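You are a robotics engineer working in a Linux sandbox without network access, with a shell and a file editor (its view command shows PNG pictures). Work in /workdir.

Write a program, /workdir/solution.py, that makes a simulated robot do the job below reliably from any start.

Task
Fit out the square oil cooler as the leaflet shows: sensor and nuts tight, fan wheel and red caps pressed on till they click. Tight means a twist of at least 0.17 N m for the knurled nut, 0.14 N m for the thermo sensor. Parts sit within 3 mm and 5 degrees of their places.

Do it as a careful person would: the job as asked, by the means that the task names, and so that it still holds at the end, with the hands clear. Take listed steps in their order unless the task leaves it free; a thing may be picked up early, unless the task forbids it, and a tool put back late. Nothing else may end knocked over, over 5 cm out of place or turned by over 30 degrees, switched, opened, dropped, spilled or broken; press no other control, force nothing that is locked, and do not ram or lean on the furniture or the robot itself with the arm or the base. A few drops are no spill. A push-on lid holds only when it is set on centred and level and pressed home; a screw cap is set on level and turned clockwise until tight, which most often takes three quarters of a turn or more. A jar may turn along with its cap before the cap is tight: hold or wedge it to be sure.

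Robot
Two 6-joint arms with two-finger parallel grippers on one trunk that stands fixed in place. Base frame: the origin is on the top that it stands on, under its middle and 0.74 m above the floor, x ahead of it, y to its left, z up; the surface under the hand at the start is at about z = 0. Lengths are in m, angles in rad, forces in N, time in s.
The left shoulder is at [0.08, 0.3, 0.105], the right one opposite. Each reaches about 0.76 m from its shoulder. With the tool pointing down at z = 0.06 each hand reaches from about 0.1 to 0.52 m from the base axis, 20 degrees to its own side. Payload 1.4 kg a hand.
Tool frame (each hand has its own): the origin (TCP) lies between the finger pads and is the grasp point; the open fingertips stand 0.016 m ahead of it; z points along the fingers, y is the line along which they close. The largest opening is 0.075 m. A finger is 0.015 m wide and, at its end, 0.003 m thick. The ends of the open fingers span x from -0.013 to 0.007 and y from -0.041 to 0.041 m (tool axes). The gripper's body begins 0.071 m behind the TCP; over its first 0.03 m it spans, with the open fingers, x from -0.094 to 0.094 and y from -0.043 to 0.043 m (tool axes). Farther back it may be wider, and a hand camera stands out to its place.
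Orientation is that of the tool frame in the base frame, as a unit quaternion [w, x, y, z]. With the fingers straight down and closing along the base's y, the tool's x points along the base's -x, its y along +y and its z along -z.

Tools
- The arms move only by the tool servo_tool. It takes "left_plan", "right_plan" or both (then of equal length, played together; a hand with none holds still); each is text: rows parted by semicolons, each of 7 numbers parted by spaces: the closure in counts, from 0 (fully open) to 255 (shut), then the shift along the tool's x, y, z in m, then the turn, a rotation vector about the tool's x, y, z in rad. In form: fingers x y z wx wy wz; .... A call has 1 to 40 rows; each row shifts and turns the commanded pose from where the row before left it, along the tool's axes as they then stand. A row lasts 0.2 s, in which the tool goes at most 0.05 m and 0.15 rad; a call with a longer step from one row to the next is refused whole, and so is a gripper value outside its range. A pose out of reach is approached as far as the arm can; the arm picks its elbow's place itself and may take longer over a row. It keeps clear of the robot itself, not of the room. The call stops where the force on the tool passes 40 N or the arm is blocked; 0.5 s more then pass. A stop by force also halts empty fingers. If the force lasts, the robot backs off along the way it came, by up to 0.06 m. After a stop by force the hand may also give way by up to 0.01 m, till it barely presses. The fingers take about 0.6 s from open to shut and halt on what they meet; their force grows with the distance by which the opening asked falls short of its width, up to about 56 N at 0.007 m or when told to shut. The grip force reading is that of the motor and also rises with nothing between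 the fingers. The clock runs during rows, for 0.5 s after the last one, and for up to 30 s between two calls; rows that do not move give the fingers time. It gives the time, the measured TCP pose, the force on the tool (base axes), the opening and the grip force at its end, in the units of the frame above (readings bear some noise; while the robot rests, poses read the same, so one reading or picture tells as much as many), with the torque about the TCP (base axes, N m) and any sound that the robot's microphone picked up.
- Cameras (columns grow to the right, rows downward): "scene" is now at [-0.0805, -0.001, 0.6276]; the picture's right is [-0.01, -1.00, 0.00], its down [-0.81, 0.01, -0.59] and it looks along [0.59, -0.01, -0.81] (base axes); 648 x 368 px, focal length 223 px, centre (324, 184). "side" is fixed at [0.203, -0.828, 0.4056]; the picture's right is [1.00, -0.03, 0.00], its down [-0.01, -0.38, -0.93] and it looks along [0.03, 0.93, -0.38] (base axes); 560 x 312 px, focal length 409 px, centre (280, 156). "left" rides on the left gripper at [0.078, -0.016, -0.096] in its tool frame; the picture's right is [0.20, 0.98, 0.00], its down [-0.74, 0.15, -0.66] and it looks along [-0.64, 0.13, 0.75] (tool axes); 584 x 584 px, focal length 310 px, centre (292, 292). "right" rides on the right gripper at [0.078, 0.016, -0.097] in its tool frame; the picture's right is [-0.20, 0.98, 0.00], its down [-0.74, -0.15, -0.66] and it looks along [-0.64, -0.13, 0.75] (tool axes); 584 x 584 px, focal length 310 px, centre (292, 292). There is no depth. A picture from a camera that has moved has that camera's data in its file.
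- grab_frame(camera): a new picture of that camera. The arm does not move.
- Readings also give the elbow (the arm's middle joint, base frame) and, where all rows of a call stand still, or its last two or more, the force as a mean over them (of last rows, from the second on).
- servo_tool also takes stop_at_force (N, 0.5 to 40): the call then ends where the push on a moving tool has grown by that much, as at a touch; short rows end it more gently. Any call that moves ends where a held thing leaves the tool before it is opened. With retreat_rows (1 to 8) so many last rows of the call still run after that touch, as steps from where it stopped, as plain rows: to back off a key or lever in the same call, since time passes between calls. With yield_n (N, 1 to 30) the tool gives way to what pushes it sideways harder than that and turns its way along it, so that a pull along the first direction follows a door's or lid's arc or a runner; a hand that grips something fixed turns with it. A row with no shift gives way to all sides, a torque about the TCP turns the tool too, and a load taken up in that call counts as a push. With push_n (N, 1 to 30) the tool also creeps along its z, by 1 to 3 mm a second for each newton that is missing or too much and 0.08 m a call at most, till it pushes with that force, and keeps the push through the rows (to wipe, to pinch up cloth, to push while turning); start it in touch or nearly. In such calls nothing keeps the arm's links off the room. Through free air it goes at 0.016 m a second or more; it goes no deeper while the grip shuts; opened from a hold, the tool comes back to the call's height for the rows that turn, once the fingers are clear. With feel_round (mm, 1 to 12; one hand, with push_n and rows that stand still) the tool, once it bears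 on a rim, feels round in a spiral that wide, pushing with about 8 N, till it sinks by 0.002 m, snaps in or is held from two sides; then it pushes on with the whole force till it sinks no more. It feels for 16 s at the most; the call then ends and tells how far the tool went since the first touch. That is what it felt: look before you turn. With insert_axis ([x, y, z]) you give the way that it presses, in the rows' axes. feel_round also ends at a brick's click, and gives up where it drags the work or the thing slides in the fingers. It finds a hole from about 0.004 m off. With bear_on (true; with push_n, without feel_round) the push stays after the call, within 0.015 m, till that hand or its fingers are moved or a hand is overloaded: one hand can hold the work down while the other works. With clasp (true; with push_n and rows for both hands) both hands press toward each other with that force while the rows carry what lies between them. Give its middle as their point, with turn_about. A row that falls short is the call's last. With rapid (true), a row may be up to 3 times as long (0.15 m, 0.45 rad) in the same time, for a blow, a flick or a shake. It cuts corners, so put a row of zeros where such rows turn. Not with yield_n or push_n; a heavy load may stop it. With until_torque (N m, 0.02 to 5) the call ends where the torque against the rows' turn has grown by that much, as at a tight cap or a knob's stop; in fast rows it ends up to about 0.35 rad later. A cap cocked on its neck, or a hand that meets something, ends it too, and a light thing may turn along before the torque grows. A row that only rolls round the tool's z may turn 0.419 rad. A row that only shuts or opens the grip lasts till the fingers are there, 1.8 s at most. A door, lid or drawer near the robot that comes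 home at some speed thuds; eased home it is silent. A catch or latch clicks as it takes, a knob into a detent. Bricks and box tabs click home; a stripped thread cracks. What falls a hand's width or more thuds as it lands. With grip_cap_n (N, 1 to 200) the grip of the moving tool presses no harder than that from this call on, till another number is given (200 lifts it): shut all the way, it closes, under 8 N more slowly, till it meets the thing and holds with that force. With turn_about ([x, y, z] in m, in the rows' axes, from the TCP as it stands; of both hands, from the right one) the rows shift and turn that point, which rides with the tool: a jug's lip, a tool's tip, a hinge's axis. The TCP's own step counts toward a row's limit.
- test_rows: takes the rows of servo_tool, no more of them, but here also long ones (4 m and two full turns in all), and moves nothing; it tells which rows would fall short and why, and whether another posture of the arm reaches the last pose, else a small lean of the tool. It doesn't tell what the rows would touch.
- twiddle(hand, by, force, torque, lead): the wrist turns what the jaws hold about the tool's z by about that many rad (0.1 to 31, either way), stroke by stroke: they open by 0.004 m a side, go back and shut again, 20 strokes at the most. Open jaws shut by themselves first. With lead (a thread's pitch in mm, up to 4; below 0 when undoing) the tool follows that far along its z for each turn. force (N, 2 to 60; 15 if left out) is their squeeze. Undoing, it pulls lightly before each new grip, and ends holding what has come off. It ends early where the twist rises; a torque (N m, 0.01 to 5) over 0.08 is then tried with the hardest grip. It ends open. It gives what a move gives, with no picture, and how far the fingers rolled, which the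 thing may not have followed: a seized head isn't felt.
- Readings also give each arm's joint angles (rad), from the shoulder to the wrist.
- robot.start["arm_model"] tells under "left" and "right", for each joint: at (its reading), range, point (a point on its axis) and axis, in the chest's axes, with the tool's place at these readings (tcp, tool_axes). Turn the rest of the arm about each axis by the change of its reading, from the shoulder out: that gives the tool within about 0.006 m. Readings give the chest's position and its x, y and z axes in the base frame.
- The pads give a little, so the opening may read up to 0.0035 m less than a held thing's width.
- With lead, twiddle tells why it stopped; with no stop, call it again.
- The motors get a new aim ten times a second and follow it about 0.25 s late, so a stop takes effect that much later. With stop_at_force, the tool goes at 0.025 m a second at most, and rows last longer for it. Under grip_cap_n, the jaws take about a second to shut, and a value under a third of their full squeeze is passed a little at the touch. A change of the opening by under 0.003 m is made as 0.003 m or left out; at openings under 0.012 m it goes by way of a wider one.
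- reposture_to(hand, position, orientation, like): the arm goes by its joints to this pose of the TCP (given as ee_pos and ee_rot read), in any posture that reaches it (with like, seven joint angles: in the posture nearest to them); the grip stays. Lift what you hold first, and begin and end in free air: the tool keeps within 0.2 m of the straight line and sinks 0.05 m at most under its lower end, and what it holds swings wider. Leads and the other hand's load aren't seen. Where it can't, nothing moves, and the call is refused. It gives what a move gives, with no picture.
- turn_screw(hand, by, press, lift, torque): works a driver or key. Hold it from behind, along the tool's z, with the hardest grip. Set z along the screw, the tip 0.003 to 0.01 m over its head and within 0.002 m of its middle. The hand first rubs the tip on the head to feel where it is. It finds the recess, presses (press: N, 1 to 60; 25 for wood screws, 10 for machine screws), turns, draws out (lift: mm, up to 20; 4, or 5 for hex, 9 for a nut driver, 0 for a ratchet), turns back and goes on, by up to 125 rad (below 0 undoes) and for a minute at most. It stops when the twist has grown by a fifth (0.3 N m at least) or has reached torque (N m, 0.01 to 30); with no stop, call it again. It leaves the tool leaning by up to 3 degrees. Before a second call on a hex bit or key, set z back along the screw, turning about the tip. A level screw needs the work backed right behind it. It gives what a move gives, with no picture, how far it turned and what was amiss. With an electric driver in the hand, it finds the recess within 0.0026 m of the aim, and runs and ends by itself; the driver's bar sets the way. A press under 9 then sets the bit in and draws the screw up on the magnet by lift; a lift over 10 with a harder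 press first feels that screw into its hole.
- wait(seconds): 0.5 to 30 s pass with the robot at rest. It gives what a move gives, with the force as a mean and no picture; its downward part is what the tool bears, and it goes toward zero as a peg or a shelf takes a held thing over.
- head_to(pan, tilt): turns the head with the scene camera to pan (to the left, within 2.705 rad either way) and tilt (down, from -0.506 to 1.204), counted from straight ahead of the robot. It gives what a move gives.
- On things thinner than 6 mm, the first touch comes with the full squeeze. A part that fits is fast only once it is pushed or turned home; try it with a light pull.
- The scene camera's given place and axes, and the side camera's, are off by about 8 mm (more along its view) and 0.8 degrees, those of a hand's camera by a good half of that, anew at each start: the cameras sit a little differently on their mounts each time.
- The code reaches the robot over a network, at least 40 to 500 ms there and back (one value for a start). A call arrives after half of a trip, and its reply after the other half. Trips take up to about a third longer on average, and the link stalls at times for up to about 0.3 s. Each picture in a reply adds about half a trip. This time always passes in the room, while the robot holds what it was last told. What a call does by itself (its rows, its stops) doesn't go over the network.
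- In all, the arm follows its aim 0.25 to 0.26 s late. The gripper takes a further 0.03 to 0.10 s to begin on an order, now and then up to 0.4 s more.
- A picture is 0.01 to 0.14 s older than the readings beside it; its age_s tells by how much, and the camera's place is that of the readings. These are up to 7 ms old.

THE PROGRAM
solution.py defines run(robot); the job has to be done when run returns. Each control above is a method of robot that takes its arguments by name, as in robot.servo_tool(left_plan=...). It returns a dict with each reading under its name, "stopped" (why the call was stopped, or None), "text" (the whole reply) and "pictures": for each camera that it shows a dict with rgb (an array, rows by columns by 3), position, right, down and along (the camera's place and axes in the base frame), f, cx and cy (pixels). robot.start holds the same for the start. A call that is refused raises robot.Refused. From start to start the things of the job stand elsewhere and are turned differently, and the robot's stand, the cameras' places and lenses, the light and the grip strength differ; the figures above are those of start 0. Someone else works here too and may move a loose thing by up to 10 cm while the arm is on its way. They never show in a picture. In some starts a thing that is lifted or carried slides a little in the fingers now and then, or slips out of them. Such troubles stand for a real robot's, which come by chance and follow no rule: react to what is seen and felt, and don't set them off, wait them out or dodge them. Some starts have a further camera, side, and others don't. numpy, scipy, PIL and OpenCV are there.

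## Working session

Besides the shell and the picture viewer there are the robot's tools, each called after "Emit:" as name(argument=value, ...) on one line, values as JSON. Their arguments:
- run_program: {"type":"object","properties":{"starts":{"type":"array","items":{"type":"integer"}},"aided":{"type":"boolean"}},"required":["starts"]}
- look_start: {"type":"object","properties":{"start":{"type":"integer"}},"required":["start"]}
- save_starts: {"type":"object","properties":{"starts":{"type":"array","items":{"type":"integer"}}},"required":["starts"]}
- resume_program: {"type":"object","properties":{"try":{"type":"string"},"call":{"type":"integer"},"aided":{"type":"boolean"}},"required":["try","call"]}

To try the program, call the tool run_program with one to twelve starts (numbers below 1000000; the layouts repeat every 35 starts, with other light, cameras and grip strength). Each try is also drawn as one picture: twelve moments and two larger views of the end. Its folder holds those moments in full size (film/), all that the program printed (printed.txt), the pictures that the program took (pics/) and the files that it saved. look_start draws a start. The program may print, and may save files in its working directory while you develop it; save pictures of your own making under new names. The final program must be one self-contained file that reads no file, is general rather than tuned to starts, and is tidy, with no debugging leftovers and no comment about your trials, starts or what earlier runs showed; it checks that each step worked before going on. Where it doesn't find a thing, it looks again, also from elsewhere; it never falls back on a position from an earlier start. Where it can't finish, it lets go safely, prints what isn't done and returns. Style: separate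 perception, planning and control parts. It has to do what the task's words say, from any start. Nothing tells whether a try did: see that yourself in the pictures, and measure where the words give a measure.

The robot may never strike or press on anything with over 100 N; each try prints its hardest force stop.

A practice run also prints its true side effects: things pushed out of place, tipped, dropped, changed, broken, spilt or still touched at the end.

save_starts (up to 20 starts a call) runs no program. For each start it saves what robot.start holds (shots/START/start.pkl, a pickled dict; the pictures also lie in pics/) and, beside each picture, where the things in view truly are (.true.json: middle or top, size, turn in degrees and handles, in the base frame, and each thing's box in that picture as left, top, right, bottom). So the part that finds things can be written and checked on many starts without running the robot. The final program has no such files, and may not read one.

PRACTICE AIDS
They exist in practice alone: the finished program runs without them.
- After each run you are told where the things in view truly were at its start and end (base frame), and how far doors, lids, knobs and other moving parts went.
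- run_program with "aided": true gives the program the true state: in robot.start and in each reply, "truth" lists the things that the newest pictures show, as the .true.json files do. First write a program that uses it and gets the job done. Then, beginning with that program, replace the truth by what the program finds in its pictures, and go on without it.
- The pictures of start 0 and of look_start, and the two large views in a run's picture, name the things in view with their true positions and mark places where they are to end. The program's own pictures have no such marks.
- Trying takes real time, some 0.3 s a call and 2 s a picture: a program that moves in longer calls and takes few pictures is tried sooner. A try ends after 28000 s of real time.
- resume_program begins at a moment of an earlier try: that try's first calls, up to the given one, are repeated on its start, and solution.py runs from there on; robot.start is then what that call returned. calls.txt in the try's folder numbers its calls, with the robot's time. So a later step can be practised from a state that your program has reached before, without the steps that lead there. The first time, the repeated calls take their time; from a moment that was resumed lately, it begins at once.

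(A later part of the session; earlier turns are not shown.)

```bash
cd /workdir; cat src/e_belief.py src/f_scene.py
```

```text
# ======================================================================================
# Perception: what is believed about arms, cameras and things, and how pictures change it
# ======================================================================================

class Belief:
    """An extended Kalman filter. Each member owns a slot of it and takes its corrections."""

    def __init__(self):
        self.members, self.covariance = [], np.zeros((0, 0))

    def enrol(self, member, covariance):
        first = len(self.covariance)
        self.members.append(member)
        self.covariance = block_diag(self.covariance, covariance)
        return slice(first, len(self.covariance))

    def forget(self, slot, covariance, kept=0.0):
        self.covariance[slot] *= kept
        self.covariance[:, slot] *= kept
        self.covariance[slot, slot] += covariance

    def redefine(self, slot, slope):
        self.covariance[slot] = slope @ self.covariance
        self.covariance[:, slot] = self.covariance @ slope.T

    def learn(self, link, observer, information, pull):
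        """Takes in a measure of the twist by which the link is off, as the observer sees it."""
        back, slope = inverse(link.frame(observer)), link.slope(observer)
        cross = self.covariance @ slope.T
        gain = cross @ np.linalg.inv(np.eye(6) + information @ slope @ cross)
        change = np.zeros(len(cross))
        for _ in range(2):
            bent = to_twist(back @ link.frame(observer)) - slope @ change
            step = gain @ (pull - information @ bent) - change
            change += step
            for member in self.members:
                member.correct(step[member.slot])
        self.covariance -= gain @ information @ cross.T
        self.covariance = (self.covariance + self.covariance.T) / 2


class Base:
    def __init__(self):
        self.belief = Belief()

    def frame(self):
        return np.eye(4)

    def jacobian(self):
        return np.zeros((6, len(self.belief.covariance)))


class Link:
    """A pose that rides on a parent and is known only roughly."""

    def __init__(self, parent, local, covariance):
        self.parent, self.local, self.belief = parent, local, parent.belief
        self.slot = self.belief.enrol(self, covariance)

    def frame(self, observer=None):
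        frame = self.parent.frame() @ self.local
        return frame if observer is None else inverse(observer.frame()) @ frame

    def jacobian(self):
        out = self.parent.jacobian()
        out[:, self.slot] = adjoint(self.frame())
        return out

    def slope(self, observer):
        return adjoint(inverse(self.frame())) @ (self.jacobian() - observer.jacobian())

    def doubt(self, observer):
        slope = self.slope(observer)
        return slope @ self.belief.covariance @ slope.T

    def correct(self, change):
        self.local = self.local @ from_twist(change)

    def loosen(self, covariance):
        self.belief.forget(self.slot, covariance, kept=1.0)

    def put(self, parent, local, covariance):
        self.parent, self.local = parent, local
        self.belief.forget(self.slot, covariance)

    def pass_to(self, parent):
        self.belief.redefine(self.slot, self.slope(parent))
        self.parent, self.local = parent, self.frame(parent)


def flat_spread(shift, turn):
    """The doubt about a thing that stands on something level."""
    return spread(shift, shift, 0.1 * MM, 0.05 * DEG, 0.05 * DEG, turn)


class Thing(Link):
    def __init__(self, kind, base):
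        super().__init__(base, np.eye(4), np.zeros((6, 6)))
        self.kind, self.known = kind, False
        self.fallen = False     # it may lie any way up, and on top of other things
        self.glimpsed = False   # it has been seen from too far to be sure which way up it lies

    def put(self, parent, local, covariance):
        super().put(parent, local, covariance)
        self.known = True

    @property
    def place(self):
        return self.frame()[:3, 3]

    @property
    def middle(self):
        return apply(self.frame(), self.kind.middle)

    @property
    def tipped(self):
        return tilt_of(self.frame()) > 30 * DEG

    def distance(self, points):
        local = apply(inverse(upright(*self.middle, yaw_of(self.frame()))), points)
        return np.min([bulk.distance(local) for bulk in self.kind.bulks], 0)

    def drift(self, shift, turn):
        """The doubt that comes of its sliding over a level surface."""
        level = adjoint(pose(matrix=self.frame()[:3, :3].T))
        return level @ flat_spread(shift, turn) @ level.T


class Hand:
    """An arm's readings and their errors: a lasting fault at each joint, and a passing play."""
    USUAL_FAULTS = mm((0, 0, -2, 0, -15, 0), (0, 0, 0, 0, 12, 0), *[[0] * 6] * 5)
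    FAULT_SIZES = mm((8, 8, 3, 5, 10, 8), (1.5, 1.5, 1.5, 3, 15, 3), (1.5, 1.5, 1.5, 8, 8, 8),
                     (1.5, 1.5, 1.5, 6, 35, 6), (1, 1, 1, 4, 4, 30), (1, 1, 1, 55, 8, 8), (1, 1, 1, 3, 3, 3))
    PLAY = spread(*mm(4, 3, 3, 4, 4, 6))
    MOUNTS = {"left": from_twist(mm(78.3, -16.35, -96.8, -599.4, -488.1, 1303.7)),
              "right": from_twist(mm(78.3, 16.35, -96.8, -515.0, -632.3, 1689.8))}

    def __init__(self, side, base, reply):
        self.side, self.belief = side, base.belief
        self.slot = self.belief.enrol(self, block_diag(self.PLAY, spread(*self.FAULT_SIZES.ravel())))
        self.play, self.faults = np.zeros(6), [from_twist(fault) for fault in self.USUAL_FAULTS]
        self.camera = Link(self, self.MOUNTS[side], spread(*mm(3, 3, 5), *[0.3 * DEG] * 3))
        self.fingers = Link(self, np.eye(4), np.zeros((6, 6)))
        self.posture, self.force = np.zeros(6), np.zeros(3)
        self.refused = []       # postures in which the arm has been told that it would meet the body
        self.note(reply)

    def note(self, reply):
        def reading(name):
            return np.array(reply[f"{self.side}_{name}"], float)

        posture, force = self.posture, self.force
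        self.read_pose = pose(reading("ee_pos"), Rotation.from_quat(np.roll(reading("ee_rot"), -1)).as_matrix())
        self.posture = joint_angles(self.side, self.read_pose)
        self.width, self.squeeze = float(reading("width")), float(reading("grip_force"))
        self.force, self.torque = reading("wrist_force"), reading("ft_torque")
        self.unsettle(0.01 + norm(self.posture - posture) / 0.6 + (norm(self.force - force) / 15) ** 2)

    def unsettle(self, amount):
        kept = np.exp(-amount)
        self.play *= kept
        self.belief.forget(slice(self.slot.start, self.slot.start + 6), (1 - kept ** 2) * self.PLAY, kept)
        self.frames = self.frames_at(self.posture)

    def frames_at(self, postures):
        return link_frames(self.side, postures + self.play, self.faults)

    def tool_at(self, postures):
        return self.frames_at(postures)[-1]

    def posture_for(self, tools):
        """The joint readings at which the tool truly has these poses."""
        postures = joint_angles(self.side, tools)
        for _ in range(3):
            postures = joint_angles(self.side, tools @ inverse(self.tool_at(postures)) @ tool_pose(self.side, postures))
        return postures

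    def frame(self):
        return self.frames[-1]

    def jacobian(self):
        joints = [adjoint(frame)[:, 3 + axis, None] for frame, axis in zip(self.frames, AXES)]
        seats = [frame @ turned(axis, -angle) for frame, axis, angle in zip(self.frames, AXES, self.posture + self.play)]
        out = np.zeros((6, len(self.belief.covariance)))
        out[:, self.slot] = np.hstack(joints + [adjoint(frame) for frame in seats + self.frames[-1:]])
        return out

    def correct(self, change):
        self.play += change[:6]
        self.faults = [fault @ from_twist(twist) for fault, twist in zip(self.faults, change[6:].reshape(7, 6))]
        self.frames = self.frames_at(self.posture)


class View:
    """A picture with its camera. It holds until the camera, or what it shows, moves."""
    FAINT, SOME, ENOUGH, PLENTY = 0.37, 0.45, 0.5, 0.68      # shares of an outline that lie on edges

    def __init__(self, scene, camera, picture):
        self.scene, self.camera, self.picture = scene, camera, picture

    def robot_covers(self):
        covers, back = [], inverse(self.camera.frame())
        for hand in self.scene.hands.values():
            if hand.camera is self.camera:
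                covers.append((gripper_blocks(hand.width), back @ hand.frame()))
            else:
                covers.append(([Balls(*robot_balls(hand.side, hand.frames, hand.width))], back))
        return covers

    def covers(self, thing, guess):
        """The solids that may stand between the camera and a thing."""
        def cone(kind, frame):
            middle = apply(frame, kind.middle)
            size = np.hypot(kind.radius, kind.height / 2) / norm(middle)
            return unit(middle), np.arcsin(size) if size < 1 else np.pi

        covers, (way, width) = self.robot_covers(), cone(thing.kind, guess)
        for other in self.scene.known(thing is self.scene.cooler):
            frame = other.frame(self.camera)
            other_way, other_width = cone(other.kind, frame)
            if other is not thing and way @ other_way > np.cos(min(np.pi, width + other_width)):
                covers.append((other.kind.solids, frame))
        return covers

    def share(self, thing):
        guess = thing.frame(self.camera)
        return Outline(self.picture, thing.kind.solids, guess, self.covers(thing, guess)).share

    def match(self, thing, doubt):
        guess = thing.frame(self.camera)
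        doubt = doubt + spread(*[0.7 * MM] * 3, *[0.2 * DEG] * 3)
        covers = self.covers(thing, guess)
        fit = fit_outline(self.picture, thing.kind.solids, guess, doubt, covers)
        fit.support /= thing.kind.clarity
        if thing.kind is COOLER and fit.support > self.ENOUGH:
            marks = [Outline(self.picture, cooler_marks(), fit.frame @ turned(2, yaw), covers) for yaw in (0, np.pi)]
            if min(map(len, marks)) > 40 and marks[1].support() > max(marks[0].support() + 0.1, 0.4):
                fit.support = 0.4
        return fit

    def accept(self, link, fit, size, roughness):
        """Learns from a fit, allowing for the faults of an outline of that size."""
        eye, size = inverse(fit.frame)[:3, 3], size * np.sqrt(fit.share)
        faults = spread(1, 1, 1, *[1.3 / size] * 3)
        faults[:3, :3] += np.outer(eye, eye) / size ** 2
        damping = np.linalg.inv(np.eye(6) + fit.information @ faults * roughness ** 2)
        link.belief.learn(link, self.camera, damping @ fit.information, damping @ fit.pull)

    def locate(self, thing, leeway=None, least=SOME, share=0.05):
        """Whether the thing is where it is believed to be, or within a leeway. Refines the belief."""
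        if leeway is None:
            leeway = thing.drift(5 * MM, 4 * DEG * bool(thing.kind.folds or thing.tipped))
        doubt = 1.5 * thing.doubt(self.camera)
        fit = self.match(thing, doubt)
        found = fit.support > least and fit.share > share and fit.surprise < 5
        if leeway.any() and fit.share and (fit.support < self.PLENTY or fit.surprise > 4):
            other = self.match(thing, doubt + leeway)
            better = other.merit > fit.merit + 0.03 / np.sqrt(fit.share) or fit.surprise > 4 or not found
            if better and other.support > least + 0.05 and other.share > 0.15 and other.surprise < 5:
                fit, found = other, True
                thing.loosen(leeway)
        if found:
            self.accept(thing, fit, thing.kind.radius, thing.kind.roughness)
        return found

    def review(self, reach, skip=()):
        """Locates the things on the bench that are in plain view, and forgets those that are gone."""
        for thing in self.scene.known():
            away = norm(thing.frame(self.camera)[:3, 3])
            if thing.parent is self.scene.base and thing not in skip and away < min(reach, 50 * thing.kind.radius):
                share = self.share(thing)
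                if share > 0.3 and not self.locate(thing) and share > 0.6 and thing.kind in PARTS + CLUTTER:
                    thing.known = False


class Scene:
    def __init__(self, robot):
        self.robot, self.base = robot, Base()
        self.hands = {side: Hand(side, self.base, robot.start) for side in BASES}
        self.head = Link(self.base, np.eye(4), np.zeros((6, 6)))
        self.head_camera = Link(self.head, np.eye(4), spread(*mm(6, 6, 10), *[0.6 * DEG] * 3))
        self.things = [Thing(kind, self.base) for kind in KINDS for _ in range(kind.count)]
        self.bench, self.cooler = self.all(BENCH) + self.all(COOLER)
        self.pictures = {name: Picture(robot.start["pictures"][name]) for name in ("scene", *BASES)}
        for hand in self.hands.values():
            self.calibrate(hand)

    def all(self, kind):
        return [thing for thing in self.things if thing.kind is kind]

    def known(self, riders=False):
        """The things whose places are known; if asked, also those that ride on a lost cooler."""
        return [thing for thing in self.things
                if thing.known and (riders or self.cooler.known or not isinstance(thing.parent, Thing))]

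    def loose(self, kind):
        return [thing for thing in self.all(kind) if thing.parent is self.base]

    def note_fall(self, thing):
        """Like things that are not known cannot be told from the fallen one, so they count as fallen too."""
        thing.pass_to(self.base)
        thing.known = False
        for other in self.loose(thing.kind):
            other.fallen |= not other.known

    def note(self, reply):
        for hand in self.hands.values():
            hand.note(reply)

    def view(self, name):
        if name in self.hands:
            return View(self, self.hands[name].camera, self.pictures[name])
        self.head.local = self.pictures[name].read_pose
        return View(self, self.head_camera, self.pictures[name])

    def look(self, name):
        self.pictures[name] = Picture(self.robot.grab_frame(camera=name)["pictures"][name])
        return self.view(name)

    def calibrate(self, hand):
        """Learns how a hand's camera sits from how it sees the open fingers."""
        view, fingers = self.view(hand.side), hand.fingers
        fit = fit_outline(view.picture, finger_outline(hand.width), fingers.frame(hand.camera),
                          fingers.doubt(hand.camera))
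        if fit.support > 0.7:
            view.accept(fingers, fit, 40 * MM, 0.15 * MM)

    def clearance(self, spots, without=()):
        """How far spots on the bench are from the nearest thing that stands on it."""
        return np.min([bulk.distance(spots) for bulk in ROBOT_STANDS]
                      + [thing.distance(spots) for thing in self.known()
                         if thing.parent is self.base and thing not in without], 0)

    def free_spots(self, step, room, without=()):
        middle, half = BENCH_TOP.middle, BENCH_TOP.half - room
        grid = np.mgrid[-half[0]:half[0]:step, -half[1]:half[1]:step, :1].reshape(3, -1).T
        spots = apply(self.bench.frame(), grid + middle) * (1, 1, 0)
        return spots[self.clearance(spots, without) > room]

    def spots_on_cooler(self, step, height):
        return apply(raised(self.cooler.frame(), height), np.mgrid[-0.14:0.14:step, -0.09:0.09:step, :1].reshape(3, -1).T)
```

```bash
cd /workdir; cat src/g_finder.py src/h_space.py
```

```text
# ======================================================================================
# Perception: finding things by their colours
# ======================================================================================

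def ring(radius, z, count=8):
    return mm(*wreath(count, radius, z, 0))[:, :3]


def oblong(x, y, z):
    return mm(*[(x * i, y * j, z) for i in (-1, -0.5, 0, 0.5, 1) for j in (-1, 0, 1) if j or abs(i) == 1])


# For each kind its tint, points that have the tint, and points round it that have not.
LOOKS = {
    COOLER: ("grey", [oblong(122, 68, 44), oblong(60, 25, 44)], oblong(165, 110, 25)),
    SHROUD: ("black", [ring(68, 30, 12), ring(18, 6, 4), ring(102, 50, 4), ring(102, 10, 4), ring(95, 30, 4)],
             apply(turned(2, 45 * DEG), np.vstack([ring(105, 30, 4), ring(120, 30, 4)]))),
    GUARD: ("black", [ring(13, 12)], ring(38, 8, 12)),
    TRAY: ("red", [oblong(45, 38, 15)], oblong(85, 78, 15)),
    WHEEL: ("orange", [ring(14, 20, 6), ring(42, 8, 12)], ring(80, 8, 12)),
    MOTOR: ("steel", [ring(9, 26, 4), ring(19, 26)], ring(42, 16, 10)),
    INSULATOR: ("black", [ring(9, 6, 5), ring(5, 26, 5)], ring(36, 16, 10)),
    SENSOR: ("brass", [ring(9, 13)], ring(27, 12, 10)),
    CAP: ("red", [ring(9, 11)], ring(25, 8, 10)),
    NUT: ("brass", [ring(8, 12)], ring(23, 10, 10)),
    SPACER: ("black", [ring(6.5, 8)], ring(19, 6, 10)),
}


def ramp(value, start, end):
    return np.clip((value - start) / (end - start), 0, 1)


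class Finder:
    """Looks in one view for the things whose places are not known."""

    def __init__(self, view):
        self.view, self.scene, self.picture = view, view.scene, view.picture
        self.back = inverse(view.camera.frame())
        mask = self.open_pixels()
        self.mask, self.tints = mask.astype(np.float32), self.tint_maps(mask)

    def pixels(self, points):
        return self.picture.project(apply(self.back, points))

    def blinds(self):
        return [thing for thing in self.scene.known() if thing.kind is not GUARD]

    def open_pixels(self):
        """A mask of where the bench top is not hidden by anything known."""
        size, cell = self.picture.size, 6
        grid = np.stack(np.meshgrid(*[np.arange(cell / 2, length, cell) for length in size]), -1)
        rays, eye = self.picture.rays(grid.reshape(-1, 2)), inverse(self.back)
        points = rays * ((eye[2, 3] - 10 * MM) / np.maximum(-rays @ eye[2, :3], 0.1))[:, None]
        covers = self.view.robot_covers() + [(thing.kind.solids, self.back @ thing.frame()) for thing in self.blinds()]
        on_bench = BENCH_TOP.distance(apply(inverse(self.back @ self.scene.bench.frame()), points)) < 20 * MM
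        mask = (on_bench & ~hidden(covers, points, np.zeros(3))).reshape(grid.shape[:2])
        return cv2.resize(mask.astype(np.float32), tuple(size)) > 0.9

    def tint_maps(self, mask):
        """How much each pixel has each tint, judged against the bench top's colour."""
        shade = np.log(self.picture.smooth + 6)
        bench = (shade[mask] if mask.sum() > 1000 else shade.reshape(-1, 3))[::7]
        shade = shade - np.median(bench[bench.mean(1) >= np.median(bench.mean(1))], 0)
        light, red, yellow = shade.mean(2), shade[..., 0] - shade[..., 1], shade[..., 1] - shade[..., 2]
        black = ramp(light, -0.5, -0.85) * ramp(yellow, 0.25, 0.1) * ramp(red, 0.25, 0.12)
        tints = {"red": ramp(red, 0.45, 0.85) * ramp(yellow, 0.55, 0.25),
                 "orange": ramp(red, 0.35, 0.55) * ramp(yellow, 0.4, 0.7),
                 "brass": ramp(yellow, 0.12, 0.33) * ramp(red, 0.5, 0.35),
                 "steel": ramp(red + yellow, -0.05, -0.15), "black": black,
                 "grey": np.maximum(black, ramp(red + yellow, -0.04, -0.11))}
        return {name: (tint * mask).astype(np.float32) for name, tint in tints.items()}

    def spots(self, kind):
        return self.scene.free_spots(3 * MM + kind.radius / 15, min(kind.radius / 3, 20 * MM))

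    def proposals(self, kind, spots, least=0.45):
        """Likely poses of a kind of thing, as pairs of score and pose."""
        tint, inner, outer = LOOKS[kind]
        spots = spots[self.picture.contains(self.pixels(spots)) & (norm(apply(self.back, spots)) < 50 * kind.radius)]
        if not len(spots):
            return []

        seen, layers = apply(self.back, spots[:32000]).astype(np.float32), np.dstack([self.tints[tint], self.mask])

        def mean(points, least):
            pixels = self.picture.project(seen[:, None] + (points @ self.back[:3, :3].T).astype(np.float32))
            tinted, shown = cv2.remap(layers, pixels.astype(np.float32), None, cv2.INTER_LINEAR).mean(1).T
            return tinted / np.maximum(shown, least)

        turns = turned(2, np.arange(0, {1: 180, 2: 180, 4: 90}.get(kind.folds, 1), 11.25) * DEG)
        turns = turns[:1] if kind is GUARD else turns
        table = np.array([mean(apply(turn, np.vstack(inner)), 0.65) - mean(apply(turn, outer), 0.3) for turn in turns])
        scores, out = table.max(0), []
        while len(out) < kind.count + 2 + 3 * (kind.radius < 20 * MM) and scores.max() > least:
            best = scores.argmax()
            near = norm(spots[:len(scores)] - spots[best]) < 1.6 * kind.radius
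            middle = spots[:len(scores)][near & (scores > scores[best] - 0.03)].mean(0)
            out.append((scores[best], pose(middle) @ turns[table[:, best].argmax()]))
            scores[near] = 0
        return out

    def trial(self, thing, frame):
        """Fits a thing that is seen in a direction, however unsure the camera's own pose is."""
        kind, camera = thing.kind, self.view.camera
        turn = {0: 0.01, 1: 8, 2: 30, 4: 10}.get(kind.folds, 15) * DEG
        Link.put(thing, self.scene.base, frame, flat_spread(50 * MM, turn))
        sight = unit(inverse(thing.frame(camera))[:3, 3])
        across = block_diag(np.eye(3) - np.outer(sight, sight), np.zeros((3, 3))) / (3 * MM + kind.radius / 18) ** 2
        return self.view.match(thing, np.linalg.inv(np.linalg.inv(thing.doubt(camera)) + across))

    def best_trial(self, thing, frame):
        """Also tries the turns that the colours cannot tell apart."""
        fits = [self.trial(thing, frame)]
        if fits[0].support > 0.3:
            fits += [self.trial(thing, frame @ turned(2, yaw * DEG))
                     for yaw in {COOLER: (180,), GUARD: (30, 60), SENSOR: (30,)}.get(thing.kind, ())]
        return max(fits, key=lambda fit: fit.merit)

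    def unknown(self, kind):
        return next((thing for thing in self.scene.all(kind) if not (thing.known or thing.fallen)), None)

    def discover(self, kinds):
        """Fits all proposals; where two kinds claim one place, the better fit has it."""
        claims, shrouded = [], self.scene.all(SHROUD)[0].parent is self.scene.cooler
        for kind in filter(self.unknown, kinds):
            for score, frame in self.proposals(kind, self.spots(kind)):
                fit = self.best_trial(self.unknown(kind), frame)
                share = min(1.0, fit.share * (2 if kind is COOLER and shrouded else 1))
                if share > 0.4 and fit.support > 0.52 + 0.2 * (1 - share) + 0.15 * (1 - score):
                    claims.append((fit.merit + 0.2 * score, kind, fit.frame))
        for _, kind, seen in sorted(claims, key=lambda claim: -claim[0]):
            eye, thing = self.view.camera.frame(), self.unknown(kind)
            ray = eye[:3, :3] @ seen[:3, 3]
            place = eye[:3, 3] - ray * eye[2, 3] / ray[2]
            if thing and self.scene.clearance(place) > min(kind.radius / 2, 20 * MM):
                fit = self.trial(thing, upright(*place, yaw_of(eye @ seen)))
                if fit.support > View.ENOUGH:
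                    self.view.accept(thing, fit, kind.radius, kind.roughness)
                    thing.known = True


class FallFinder(Finder):
    """Looks for a fallen part. It may lie any way up, on the bench or at some heights on the cooler."""
    PERCHES = {SENSOR: (45, 52), CAP: (45, 54), SPACER: (45,), SHROUD: (52, 132), MOTOR: (45, 63),
               WHEEL: (50, 92, 117), GUARD: (60, 122, 138), NUT: (45, 124)}

    def __init__(self, view, thing):
        self.thing, self.kind = thing, thing.kind
        super().__init__(view)

    def blinds(self):
        return [thing for thing in super().blinds()
                if thing.kind not in PARTS or LOOKS[thing.kind][0] == LOOKS[self.kind][0]]

    def places(self):
        kind, step = self.kind, 3 * MM + self.kind.radius / 15
        yield from self.proposals(kind, self.scene.free_spots(step, 4 * MM), 0.35)
        for height in mm(*self.PERCHES[kind]):
            yield from self.proposals(kind, self.scene.spots_on_cooler(step, height), 0.25)[:3]

    def trials(self):
        kind, large = self.kind, self.kind.radius > 50 * MM
        attitudes = list(turned(2, np.array({GUARD: (0, 30, 60), SENSOR: (0, 30)}.get(kind, (0,))) * DEG))
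        for rest in kind.rests:
            attitudes += [rest] if rest[2, 2] < -0.99 else list(turned(2, np.arange(12) * 30 * DEG) @ rest)
        for score, place in self.places():
            height, tilt = ((8 if large else 3) * MM, 7 * DEG) if place[2, 3] > 0 else (1 * MM, 3 * DEG)
            for attitude in attitudes:
                turn = 15 * DEG if kind.folds or abs(attitude[2, 2]) < 0.99 else 0.0
                level = adjoint(pose(kind.middle, attitude[:3, :3].T))
                doubt = level @ spread(*[4 * MM + kind.radius / 12] * 2, height, tilt, tilt, turn) @ level.T
                Link.put(self.thing, self.scene.base, place @ attitude, doubt)
                fit = self.view.match(self.thing, self.thing.doubt(self.view.camera))
                if fit.share > 0.4 and fit.support > 0.52 + 0.2 * (1 - fit.share) + 0.1 * (1 - score):
                    yield fit, place @ attitude, doubt

    def find(self):
        trials = list(self.trials())
        if trials:
            fit, frame, doubt = max(trials, key=lambda trial: trial[0].evidence)
            self.thing.put(self.scene.base, frame, doubt)
            self.view.accept(self.thing, fit, self.kind.radius, self.kind.roughness)
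            self.thing.glimpsed = bool(self.kind.rests) and norm(fit.frame[:3, 3]) > 0.2


def discover(view):
    """Finds what it can of the things that are not known: the fallen ones, the large ones, the rest."""
    last_seen = {thing: thing.local for thing in view.scene.things if not thing.known}
    for thing in last_seen:
        if thing.fallen:
            FallFinder(view, thing).find()
    for large in (True, False):
        kinds = {thing.kind for thing in view.scene.things if not (thing.known or thing.fallen)}
        kinds = [kind for kind in LOOKS if kind in kinds and (kind.radius > 50 * MM) == large]
        if set(kinds) & set(PARTS):
            Finder(view).discover(kinds)
    for thing, local in last_seen.items():
        if not thing.known:
            thing.local = local


def find_room(view):
    """Whether the bench and its leaflets are known, after this view from the head."""
    scene, bench = view.scene, view.scene.bench

    def find(thing, frames, doubt):
        fits = []
        for frame in frames:
            Link.put(thing, scene.base, frame, doubt)
            fits.append(view.match(thing, thing.doubt(view.camera)))
        best = int(np.argmax([fit.merit * (fit.share > 0.3) for fit in fits]))
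        if fits[best].support > 0.62 and fits[best].share > 0.3:
            thing.put(scene.base, frames[best], doubt)
            view.accept(thing, fits[best], thing.kind.radius, thing.kind.roughness)

    if not bench.known:
        find(bench, [upright(0, y) for y in np.arange(0.3, 1.2, 0.1)], flat_spread(40 * MM, 0.5 * DEG))
    for leaflet, sides in zip(scene.all(LEAFLET), ((-0.35, -0.5, -0.65), (-0.95, -1.1, -1.25))):
        if bench.known and not leaflet.known:
            find(leaflet, [bench.frame() @ upright(0.52, y) for y in sides], flat_spread(45 * MM, 1.5 * DEG))
    return all(thing.known for thing in scene.all(LEAFLET))


# ======================================================================================
# Planning: free room and ways through it
# ======================================================================================

PARKED = np.array([0.0, -0.4, 0.0, 1.35, 0.0, 0.0])     # where an arm waits while the other one works
LIFT = np.array([0, -1, 0, 0, 0, 0])
SLOPES = (0.0, 1.5)


class Setback(Exception):
    """A step that did not work out."""


def line_of(start, goal, step):
    count = int(np.ceil(np.abs(goal - start).max() / step + 1e-9))
    return np.linspace(start, goal, count + 1)[1:]


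def drawn_back(tools, height, slope):
    """The tool raised; on a slope it also backs off against the way that it leans."""
    out = raised(tools, height)
    out[..., :2, 3] -= slope * max(height - 5 * MM, 0) * tools[..., :2, 2]
    return out


class Space:
    """The room that one arm has, at a given opening of its fingers."""

    def __init__(self, scene, hand, width=None, without=(), loaded=True):
        self.hand, self.width = hand, hand.width if width is None else width
        things = [thing for thing in scene.known() if thing not in without]
        self.floor = 0.0 if scene.cooler.known else COOLER.height
        self.load = [np.c_[apply(thing.local, thing.kind.balls[:, :3]), thing.kind.balls[:, 3]]
                     for thing in things if thing.parent is hand and loaded]
        bulks = [(np.eye(4), bulk) for bulk in ROBOT_STANDS]
        bulks += [(frame, bulk) for thing in things if thing.parent is not hand
                  for frame in [thing.frame()] for bulk in thing.kind.bulks]
        self.backs = np.array([inverse(frame @ pose(bulk.middle) @ turned(1, bulk.lean))[:3]
                               for frame, bulk in bulks], np.float32)
        self.halves = np.array([bulk.half for _, bulk in bulks], np.float32)
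        self.roundings = np.array([bulk.rounding for _, bulk in bulks], np.float32)
        other, = (other for other in scene.hands.values() if other is not hand)
        self.other = robot_balls(other.side, other.frames_at(PARKED), other.width)

    def gaps(self, postures):
        """For each posture its distance from the table, the two arms, refused postures and each obstacle."""
        centres, radii = robot_balls(self.hand.side, self.hand.frames_at(postures), self.width, self.load)

        def to_balls(first, others, sizes):
            squares = (norm(centres[:, first:, None]) ** 2 + norm(others)[..., None, :] ** 2
                       - 2 * centres[:, first:] @ np.swapaxes(others, -1, -2))
            return (np.sqrt(np.abs(squares)) - sizes - radii[first:, None]).min((1, 2))

        x, y, z = (np.maximum(np.abs(centres.astype(np.float32) @ self.backs[:, i, :3].T + self.backs[:, i, 3])
                              - self.halves[:, i], 0) for i in range(3))
        beside = np.maximum(np.sqrt(x * x + y * y) - self.roundings, 0)
        return np.c_[(centres[..., 2] - radii)[:, 4:].min(1) - self.floor, to_balls(0, *self.other) - 20 * MM,
                     to_balls(12, centres[:, :4], radii[:4] - 10 * MM),
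                     0.1 * (norm(postures[:, None] - np.reshape(self.hand.refused, (-1, 6))) - 0.15),
                     (np.sqrt(beside * beside + z * z) - radii[:, None].astype(np.float32))[:, 1:].min(1)]

    def ways_out(self, posture):
        """Postures higher up, or farther back, than this one."""
        tool = self.hand.tool_at(posture)
        tools = [drawn_back(tool, height, slope) for height in mm(20, 50, 90, 140) for slope in SLOPES]
        postures = np.vstack([self.hand.posture_for(np.array(tools)), posture + np.outer((0.08, 0.18, 0.3, 0.45), LIFT)])
        return postures[np.isfinite(postures).all(1)]

    def route(self, start, goal):
        """Postures to pass on a way that keeps well clear, as far as its two ends allow."""
        ends = np.array([start, goal])
        end_gaps, end_places = self.gaps(ends), self.hand.tool_at(ends)[:, :3, 3]
        margins = np.full(end_gaps.shape[1], 20 * MM)
        margins[0] = 20 * MM if self.floor else 75 * MM

        def clear(postures, care):
            away = norm(self.hand.tool_at(postures)[:, None, :3, 3] - end_places)
            needs = (end_gaps - 1.5 * MM + 0.2 * care ** 2 * np.maximum(away - 10 * MM, 0)[..., None]).min(1)
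            return (self.gaps(postures) > np.minimum(needs, care * margins)).all(1)

        chance = np.random.default_rng(0)
        stops = np.vstack([self.ways_out(end) for end in ends])
        for count, care in ((0, 1), (60, 1), (200, 0.7), (300, 0.4)):
            extra = (start + chance.uniform(-0.2, 1.2, (count, 1)).clip(0, 1) * (goal - start)
                     + chance.uniform(0, 1, (count, 1)) * chance.normal(0.5 * LIFT, 0.35, (count, 6)))
            nodes = np.vstack([stops, extra]).clip(LOWEST + 0.08, HIGHEST - 0.06)
            nodes = np.vstack([ends, nodes[clear(nodes, care)]])
            way = shortest_way(nodes, lambda a, b: clear(line_of(a, b, 0.03), care).all())
            if way:
                return nodes[way]
        raise Setback("there is no free way for the arm")


def shortest_way(nodes, passable):
    """The way from the first posture to the second, trying only those legs that it would take."""
    lengths = norm((nodes[:, None] - nodes) * (1, 1, 1, 0.7, 0.5, 0.3))
    lengths += 0.05 + 0.05 * lengths ** 2
    tried = set()
    for _ in range(250):
        before = dijkstra(lengths, indices=1, return_predecessors=True)[1]
        if before[0] < 0:
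            break
        way = [0]
        while way[-1] != 1:
            way.append(before[way[-1]])
        for a, b in set(zip(way, way[1:])) - tried:
            tried.add((a, b))
            if not passable(nodes[a], nodes[b]):
                lengths[a, b] = lengths[b, a] = 0
        if lengths[way[:-1], way[1:]].all():
            return way
    return []
```

```bash
cd /workdir; cat src/i_grasps.py
```

```text
# ======================================================================================
# Planning: grips, seats and views
# ======================================================================================

PINCH = mm(-1.5, 0, 11)     # the middle of the fingertips, in the tool's frame
TIP = mm(3, 0, 16)          # where shut fingers that lean ahead touch first
HEADINGS = np.arange(36) * 10 * DEG
LEANS = np.r_[-40:45:5, 45:56:2] * DEG
HOVER = 20 * MM


def tool_over(point, heading, lean):
    """The tool with its fingertips at a point, leaning ahead from straight down."""
    return pose(point) @ turned(2, heading) @ turned(1, -lean) @ FINGERS_DOWN @ pose(-PINCH)


def heading_of(tool):
    return np.arctan2(-tool[0, 1], tool[1, 1])


@dataclass
class Hold:
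    """How a kind of part is held: at what height, how wide it is there (mm), and how hard (N)."""
    height: float
    width: float
    force: float
    play: float = 16.0

    def __post_init__(self):
        self.height, self.width, self.opening = mm(self.height, self.width, self.width + self.play)

    def point(self, lean):
        return UP * (self.height + 1.5 * MM * abs(np.sin(2 * lean)))


HOLDS = {SENSOR: Hold(14, 23.4, 30), CAP: Hold(9, 26, 28), SPACER: Hold(8, 20, 20), NUT: Hold(11, 24, 42),
         SHROUD: Hold(44, 4, 50, 21), MOTOR: Hold(19, 48, 40), WHEEL: Hold(20.5, 42, 50), GUARD: Hold(10.5, 37.2, 45)}


def grips(kind, lean):
    """The poses that the tool may take on a part, in the part's frame."""
    point = HOLDS[kind].point(lean) if abs(lean) < 100 * DEG else kind.middle
    if kind is SHROUD:
        walls = (np.arange(4)[:, None] * 90 + (-12, 0, 12)).reshape(-1, 1) * DEG
        return (turned(2, walls) @ tool_over(point + mm(68.4, 0, 0), np.array([90, -90]) * DEG, lean)).reshape(-1, 4, 4)
    return tool_over(point, HEADINGS, lean)


def ease(space, tools, heights, slope=0.0):
    """How well, from 0 to 1, the arm can take each pose of the tool at all these heights above it."""
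    postures = space.hand.posture_for(np.array([drawn_back(tools, height, slope) for height in heights]))
    room = joint_room(postures).min(0) - 0.03
    out, able = np.zeros(room.shape), (room > 0) & (tools[..., 2, 2] < -0.4)
    if able.any():
        gaps = space.gaps(postures[:, able].reshape(-1, 6))
        gaps[:, 0] = np.where(gaps[:, 0] > 1 * MM, 1, -1)
        gaps[:, 1] -= 15 * MM
        gap = gaps.min(1).reshape(len(heights), -1).min(0)
        slant = np.arccos(-tools[able][:, 2, 2].clip(-1, 1))
        out[able] = (np.sqrt(ramp(gap, 2 * MM, 16 * MM)) * ramp(room[able], -0.05, 0.09)
                     * (1 - 0.12 * np.abs(postures[0][able][:, 5])) / (1 + (slant / 0.7) ** 2))
    return out


PITCHES = {SENSOR: 1.5 * MM, NUT: 1.0 * MM}
PRESSED = (CAP, WHEEL)
ON_STUDS = (SPACER, NUT)


@dataclass(eq=False)
class Seat:
    """Where a part's foot ends up on its host, and how far above that (mm) it meets its guide
    and ceases to be led down."""
    kind: Kind
    host: object
    place: np.ndarray
    entry: float = 0.0
    stop: float = 0.0
    thing: Thing = None
    wound: float = 0.0
    done: bool = False

    def __post_init__(self):
        self.entry, self.stop = mm(self.entry, self.stop)

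    def frame(self):
        return self.host.frame() @ pose(self.place)

    def offset(self, thing):
        return inverse(self.frame()) @ thing.frame()

    def holds(self, thing):
        offset = self.offset(thing)
        return (norm(offset[:2, 3]) < (6 if self.kind in ON_STUDS else 3) * MM and tilt_of(offset) < 6 * DEG
                and -4 * MM < offset[2, 3] < self.stop + 3 * MM
                and (self.kind.folds != 4 or abs(wrap(yaw_of(offset), np.pi / 2)) < 2 * DEG))

    def receive(self, thing):
        height = self.stop * (self.kind is not SPACER)
        thing.put(self.host, upright(*self.place + UP * height, yaw_of(self.offset(thing))),
                  spread(*mm(0.6, 0.6, 0.4 + (self.kind in PRESSED)), 0.3 * DEG, 0.3 * DEG, 0.6 * MM / self.kind.radius))
        self.thing, self.wound, thing.fallen, thing.glimpsed = thing, 0.0, False, False

    def fasten(self):
        self.thing.local[2, 3], self.done = self.place[2], True


def leaflet_seats(scene):
    """The seats in the leaflet's order; within a step, those nearer to the robot first."""
    cooler, (shroud,), (motor,) = scene.cooler, scene.all(SHROUD), scene.all(MOTOR)
    steps = [[Seat(SENSOR, cooler, mm(*SENSOR_BOSS, 47.4), 8, 4.4)],
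             [Seat(CAP, cooler, mm(*port, 51.5), 12.5, 2.5) for port in PORTS],
             [Seat(SPACER, cooler, mm(*corner, 45), 93, 14) for corner in CORNERS],
             [Seat(SHROUD, cooler, mm(0, 0, 57), 81)],
             [Seat(MOTOR, shroud, mm(0, 0, 4), 10)],
             [Seat(WHEEL, motor, mm(0, 0, 28), 12, 2)],
             [Seat(GUARD, cooler, mm(0, 0, 117), 21)],
             [Seat(NUT, cooler, mm(*corner, 121), 17, 6) for corner in CORNERS]]
    seats = [seat for step in steps for seat in sorted(step, key=lambda seat: stretch(scene, seat))]
    for seat in seats:
        if seat.kind is SPACER and stretch(scene, seat) < 0.125:
            seat.stop = 45 * MM     # the arm's own foot is in the way lower down
    return seats


def stretch(scene, item):
    """How far a thing or seat is from the arm that stands nearest to the cooler."""
    base = min(BASES.values(), key=lambda base: norm(scene.cooler.place - base))
    return norm((item.frame()[:3, 3] - base)[:2])


@dataclass
class Move:
    """A way to take a part and set it somewhere."""
    score: float = 0.0
    hand: Hand = None
    grip: np.ndarray = None
    seat: Seat = None
    attitude: np.ndarray = None     # the part's pose on the seat


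def best_move(moves):
    return max(moves, key=lambda move: move.score, default=Move())


class MovePlanner:
    """Plans a part's next move: onto its seat, or else to a spot from where it gets there better.

    An option is a hand, the grips that it can take on the part, and how good they are.
    """

    def __init__(self, scene, thing, seat):
        self.scene, self.thing, self.seat = scene, thing, seat
        self.kind, self.hold = thing.kind, HOLDS[thing.kind]
        self.clear = max(self.kind.height - self.hold.height, self.kind.radius * thing.tipped) + 5 * MM

    def taking_ease(self, hand, tools):
        """One row for each slope on which the hand may come and go."""
        space = Space(self.scene, hand, self.hold.opening, [self.thing])
        return np.array([ease(space, tools, (0, self.clear, self.clear + HOVER), slope) * (1 - 0.1 * slope)
                         for slope in SLOPES])

    def options(self, frame):
        leans = LEANS if tilt_of(frame) < 30 * DEG else np.arange(-180, 180, 5) * DEG
        choice = np.array([grips(self.kind, lean) for lean in leans])
        for hand in self.scene.hands.values():
            scores = self.taking_ease(hand, frame @ choice).max(0) * ramp(np.abs((frame @ choice)[..., 2, 1]), 0.6, 0)
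            if self.kind is SENSOR and leans is LEANS:
                scores *= 1 - 1.3 * np.abs(wrap(HEADINGS - 30 * DEG, 60 * DEG))
            keep = scores > 0
            if self.kind.folds != 4:
                keep &= scores == scores.max(1, keepdims=True)
            if keep.any():
                yield hand, choice[keep], scores[keep]

    def setting(self, option, seat, attitudes, weights):
        hand, choice, scores = option
        space = Space(self.scene, hand, self.hold.width + 10 * MM, [self.thing])
        table = ease(space, seat.frame() @ attitudes @ choice[:, None], (seat.stop, seat.entry + HOVER))
        table = np.sqrt(table * scores[:, None]) * weights
        best = np.unravel_index(table.argmax(), table.shape)
        return Move(table[best], hand, choice[best[0]], seat, np.broadcast_to(attitudes, table.shape + (4, 4))[best])

    def seating(self, options):
        """The more the tool leans, the worse its camera judges depth and the more its wrist gives way."""
        square, moves = self.kind.folds == 4, []
        for option in options:
            slant = np.arccos(-option[1][:, None, 2, 2].clip(-1, 1)) / (0.7 if square else 0.4)
            moves.append(self.setting(option, self.seat, turned(2, HEADINGS[::9 if square else 1]), 1 / (1 + slant ** 4)))
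        return best_move(moves)

    def spots(self, hand):
        """A few free spots on the bench, handy for this arm and for the one that fits the parts."""
        scene, radius = self.scene, self.kind.radius
        spots = scene.free_spots(10 * MM, radius + 12 * MM, [self.thing])
        fitter = min(BASES.values(), key=lambda base: norm(scene.cooler.place - base))
        merit = ramp(scene.clearance(spots, [self.thing]) - radius, -20 * MM, 60 * MM)
        merit *= ramp(spots[:, 0], 0.06, 0.16)
        for base in (fitter, BASES[hand.side]):
            away = norm((spots - base)[:, :2])
            merit *= ramp(away, 0.12, 0.3) * ramp(away, 0.7, 0.38)
        for _ in range(8):
            if merit.any():
                yield spots[merit.argmax()]
                merit[norm(spots - spots[merit.argmax()]) < 45 * MM] = 0

    def resting(self, option, spot, tilts, height, weights=1.0):
        """Setting the part on the bench at one of these tilts, or so nearly that it drops the rest of the way."""
        spins = turned(2, np.arctan2(option[1][:, 0, 1], option[1][:, 1, 1]))[:, None]
        seat, moves = Seat(self.kind, self.scene.base, spot), []
        for tilt, off in itertools.product(tilts, np.array([0, 1, -1]) * min(10 * DEG, 3 * MM / self.kind.radius)):
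            rest = pose(UP * (height + abs(off) * self.kind.radius)) @ turned(1, tilt + off) @ pose(-self.kind.middle)
            moves.append(self.setting(option, seat, turned(2, HEADINGS) @ rest @ spins, weights * (0.7 if off else 1)))
        return best_move(moves)

    def standing(self, option):
        moves = []
        for spot in self.spots(option[0]):
            move = self.resting(option, spot, [0], self.kind.height / 2)
            if move.score:
                onward = self.seating(self.options(pose(spot))).score
                moves.append(replace(move, score=np.sqrt(move.score) * (onward + 0.01)))
                if min(move.score + 0.2, onward) > 0.6:
                    break
        return best_move(moves)

    def laying(self, option):
        """Laying the part on its side, so turned that it can then be stood up."""
        lying, moves = self.kind.rests[0], []
        righting = np.concatenate([grips(self.kind, lean * DEG)[::18] for lean in (-45, 55)])
        for spot in self.spots(option[0]):
            tools = (pose(spot) @ turned(2, HEADINGS) @ lying)[:, None] @ righting
            onward = np.max([self.taking_ease(hand, tools) for hand in self.scene.hands.values()], (0, 1, 3))
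            moves += [self.resting(option, spot, [side * np.pi / 2], apply(lying, self.kind.middle)[2],
                                   np.roll(onward, 9 - 9 * side) + 0.01) for side in (1, -1)]
        return best_move(moves)

    def plan(self, aside=False):
        thing = self.thing
        if isinstance(thing.parent, Hand):
            options = [(thing.parent, inverse(thing.local)[None], np.ones(1))]
        else:
            options = list(self.options(thing.frame()))
        move = Move() if aside else self.seating(options)
        if move.score < 0.5:
            other = best_move(map(self.standing, options))
            move = other if move.score <= 0.65 * other.score else move
        if not move.score and self.kind.rests and thing.fallen:
            move = best_move(map(self.laying, options))
        if not move.score:
            raise Setback(f"there is no way to move the {self.kind.name}")
        return move


@dataclass
class Swing:
    """The headings through which a hand can turn a screw part, and one to come and go at."""
    hand: Hand
    lean: float
    first: float
    last: float
    home: float


def plan_swing(scene, seat):
    hold, swings = HOLDS[seat.kind], []
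    for hand, lean in itertools.product(scene.hands.values(), np.arange(0, 36, 5) * DEG):
        space = Space(scene, hand, hold.width + 10 * MM, [seat.thing])
        tools = seat.frame() @ tool_over(hold.point(lean), HEADINGS, lean)
        free = ease(space, tools, (0, seat.stop)) > 0.12
        coming = ease(space, tools, (seat.stop + seat.kind.height - hold.height + HOVER,))
        for start in np.flatnonzero(free & ~np.roll(free, 1)):
            run = start + np.arange(np.argmin(np.roll(free, -start)))
            home = run[coming[run % 36].argmax()]
            if coming[home % 36] and len(run) > (7 if seat.kind.folds else 4):
                swings.append(Swing(hand, lean, *np.array([run[-1], start, home]) * 10 * DEG))
    if not swings:
        raise Setback(f"there is no room to turn the {seat.kind.name}")
    return max(swings, key=lambda swing: swing.first - swing.last - 1.5 * swing.lean)


def plan_press(scene, seat, chance):
    """How shut fingertips can bear on the middle of a part's top."""
    tools = np.concatenate([tool_over(UP * seat.kind.height, HEADINGS, lean) @ pose(PINCH - TIP)
                            for lean in np.arange(6, 37, 5) * DEG])
    moves = []
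    for hand in scene.hands.values():
        scores = ease(Space(scene, hand, 0.0, [seat.thing]), seat.frame() @ tools, (0, seat.stop + HOVER))
        scores *= chance.uniform(0.93, 1, len(scores))
        moves.append(Move(scores.max(), hand, tools[scores.argmax()], seat))
    if not best_move(moves).score:
        raise Setback(f"there is no room to press the {seat.kind.name}")
    return best_move(moves)


class Search:
    """Chooses views of the spots where a thing may be, and keeps track of what has been seen."""

    def __init__(self, scene, chance, thing=None):
        self.scene, self.chance = scene, chance
        self.spots = scene.free_spots(28 * MM, 8 * MM) + UP * 8 * MM
        if thing and thing.fallen:
            self.spots = np.vstack([self.spots, scene.spots_on_cooler(28 * MM, 53 * MM)])
        self.hope = ramp(np.min([norm(self.spots - base) for base in BASES.values()], 0), 0.9, 0.55)
        self.blur = norm(self.spots[:, None] - self.spots) <= (thing.kind.radius if thing else 0)
        if thing and thing.place.any():
            self.hope *= 0.01 + np.exp(-(norm((self.spots - thing.place)[:, :2]) / 0.11) ** 2)

    def sights(self, hand, tools):
        picture, fingers = self.scene.pictures[hand.side], gripper_blocks(hand.width)
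        things = [(thing.kind.solids, thing.frame()) for thing in self.scene.known() if thing.kind.height > 50 * MM]
        for tool in tools:
            camera = tool @ hand.camera.local
            points = apply(inverse(camera), self.spots)
            sight = (picture.contains(picture.project(points), 40) * ramp(norm(points), 0.52, 0.3)
                     * ~hidden(things + [(fingers, tool)], self.spots, camera[:3, 3]))
            yield (self.blur @ sight / self.blur.sum(1)) ** 2

    def next_view(self):
        views = []
        for hand in self.scene.hands.values():
            postures = self.chance.uniform((-1.7, -0.7, -0.8, 0.9, -0.4, -1.5), (1.7, 0.9, 0.6, 1.45, 0.4, 1.5), (600, 6))
            tools = hand.tool_at(postures)
            postures = postures[(np.abs(tools[:, 2, 3] - 0.21) < 0.045) & (tools[:, 2, 2] < -0.75)]
            postures = postures[Space(self.scene, hand).gaps(postures).min(1) > 35 * MM][:50]
            views += [(sight @ self.hope / (1 + 0.1 * norm(posture - hand.posture)), hand, posture)
                      for posture, sight in zip(postures, self.sights(hand, hand.tool_at(postures)))]
        if not views:
            raise Setback("there is no room to look about")
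        return max(views, key=lambda view: view[0])[1:]

    def note_view(self, hand):
        self.hope *= 1 - 0.9 * next(self.sights(hand, [hand.frame()]))
```

```bash
cd /workdir; cat src/j_control.py
```

```text
# ======================================================================================
# Control
# ======================================================================================

def between(start, goal, share):
    twist = to_twist(inverse(start) @ goal)
    return start @ from_twist(twist * share)


class Arm:
    """Moves one arm. Poses are true ones, postures are joint readings. Rows are queued, then played."""
    FRICTION = mm(4, 8, 8, 6.5, 5.5, 5.5)    # by how much a joint trails its command
    STIFFNESS = np.array([80, 80, 80, 10, 10, 10])    # of the joints, N m per rad
    FULL_WIDTH = 75 * MM

    def __init__(self, robot, scene, side):
        self.robot, self.scene, self.side, self.hand = robot, scene, side, scene.hands[side]
        self.closure, self.rows, self.clicked = 0, [], False
        self.forget_aim()

    @property
    def load(self):
        return next((thing for thing in self.scene.things if thing.parent is self.hand), None)

    def forget_aim(self):
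        self.aim, self.wanted, self.lead = self.hand.read_pose, self.hand.posture, np.zeros(6)

    def trim(self, gain):
        """In free air: takes what the arm is off its aim into the next commands."""
        self.aim = between(self.aim, tool_pose(self.side, self.hand.posture + self.lead), gain)

    def lag(self):
        return self.hand.frame()[:3, 3] - self.hand.tool_at(self.wanted)[:3, 3]

    def queue_postures(self, postures, pace=1):
        for wanted in postures:
            self.lead = np.clip(self.lead + 2 * (wanted - self.wanted), -self.FRICTION, self.FRICTION)
            aim = tool_pose(self.side, np.clip(wanted + self.lead, LOWEST + 0.01, HIGHEST - 0.01))
            whole = to_twist(inverse(self.aim) @ aim) / pace
            count = int(max(norm(whole[:3]) / 0.048, norm(whole[3:]) / 0.145)) + 1
            aims = [between(self.aim, aim, share) for share in np.linspace(0, 1, count + 1)]
            self.rows += [(self.closure, to_twist(inverse(a) @ b)) for a, b in zip(aims, aims[1:])]
            self.aim, self.wanted = aim, wanted

    def queue_poses(self, tools, pace=1):
        self.queue_postures(self.posture_for(tools), pace)

    def queue_opening(self, width):
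        self.closure = int(np.clip(round(255 * (1 - width / self.FULL_WIDTH)), 0, 255))
        self.rows.append((self.closure, np.zeros(6)))

    def play(self, **options):
        """Plays the queued rows. Returns the last reply, or raises where the load has slipped out."""
        rows, self.rows = self.rows, []
        if any(norm(twist[:3]) > 0.049 or norm(twist[3:]) > 0.148 for _, twist in rows):
            options["rapid"] = True
        for first in range(0, len(rows), 40):
            plan = "; ".join(f"{closure} " + " ".join(f"{value:.6f}" for value in twist)
                             for closure, twist in rows[first:first + 40])
            reply = self.robot.servo_tool(**{f"{self.side}_plan": plan}, **options)
            self.scene.note(reply)
            self.clicked |= "snap" in reply["text"] or "click" in reply["text"]
            if "robot's body" in reply["text"]:
                self.hand.refused.append(self.hand.posture)
            if reply["stopped"] or "out of reach" in reply["text"]:
                self.forget_aim()
                break
        load = self.load
        if load and self.hand.width < max(HOLDS[load.kind].width - 8 * MM, 1.2 * MM):
            self.scene.note_fall(load)
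            raise Setback(f"the {load.kind.name} slipped out of the fingers")
        if "robot's body" in reply["text"]:
            raise Setback("the arm would meet the robot's body")
        return reply

    def posture_for(self, tools):
        postures = self.hand.posture_for(np.array(tools))
        if np.min(joint_room(postures)) < -0.03:
            raise Setback("a pose is out of the arm's reach")
        return postures

    def travel(self, goal):
        """Goes to a posture by a free way, starting and ending gently."""
        width = max(self.hand.width, self.FULL_WIDTH * (1 - self.closure / 255))
        way = Space(self.scene, self.hand, width).route(self.hand.posture, goal)
        self.trim(0.7)
        for start, end in zip(way, way[1:]):
            tools = self.hand.tool_at(np.linspace(start, end, 9))
            steps = np.array([to_twist(inverse(a) @ b) for a, b in zip(tools, tools[1:])])
            count = int(8 * max(norm(steps[:, :3]).max() / 0.031, norm(steps[:, 3:]).max() / 0.095)) + 2
            shares = np.arange(1, count + 1)[:, None] / count
            self.queue_postures(start + shares ** 2 * (3 - 2 * shares) * (end - start))
        self.play()
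        if norm(self.hand.frame()[:3, 3] - self.hand.tool_at(goal)[:3, 3]) > 20 * MM:
            raise Setback("the arm was held up on its way")

    def glide(self, goal, step=8 * MM, gain=0.6):
        """Goes to a pose in a straight line, by about one step a row. In touch, give no gain."""
        start = self.hand.tool_at(self.wanted)
        twist = to_twist(inverse(start) @ goal)
        count = int(max(norm(twist[:3]), 0.1 * norm(twist[3:])) / step) + 1
        self.trim(gain)
        self.queue_poses([between(start, goal, (row + 1) / count) for row in range(count)])
        return self.play()

    def close_in(self, goal, step):
        """Glides to a pose in free air, and again where friction leaves the arm short of it."""
        for _ in range(4):
            self.glide(goal, step)
            if norm(self.lag()) < 2 * MM:
                break

    def slack(self, pull):
        """How far the tool follows a light pull to and fro."""
        start, ends = self.hand.tool_at(self.wanted), []
        for side in (1, -1):
            self.glide(shifted(start, side * pull), 10 * MM, 0)
            ends.append(apply(self.hand.frame(), PINCH))
        self.queue_poses([start])
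        return (ends[0] - ends[1]) @ unit(pull)

    def rise(self, height, gain, slope=0.0):
        start = self.hand.tool_at(self.wanted)
        self.trim(gain)
        self.queue_poses([drawn_back(start, level, slope) for level in line_of(0, height, 10 * MM)])
        self.play()

    def bear_down(self, posture, force):
        """Presses the fingertips down, by aiming each soft joint as far past the posture as it will yield."""
        frames = link_frames(self.side, posture)
        levers = [np.cross(frame[:3, axis], apply(frames[-1], TIP) - frame[:3, 3])[2]
                  for frame, axis in zip(frames, AXES)]
        self.queue_postures(line_of(self.wanted, posture - force * np.array(levers) / self.STIFFNESS, 0.015))
        return self.play()

    def open(self, width):
        self.queue_opening(width)
        self.play()

    def shut(self, force):
        self.queue_opening(0)
        self.play(grip_cap_n=force)

    def withdraw(self):
        """Rises straight up, as far as it takes to be in free air."""
        if not self.load:
            self.open(max(self.hand.width, 36 * MM))
        heights = np.arange(12) * 10 * MM
        postures = self.hand.posture_for(np.array([raised(self.hand.frame(), height) for height in heights]))
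        able = np.cumprod(joint_room(postures) > 0).sum()
        if able:
            height = heights[Space(self.scene, self.hand).gaps(postures[:able]).min(1).clip(max=15 * MM).argmax()]
            if height:
                self.glide(raised(self.hand.frame(), height), 10 * MM, 0)
```

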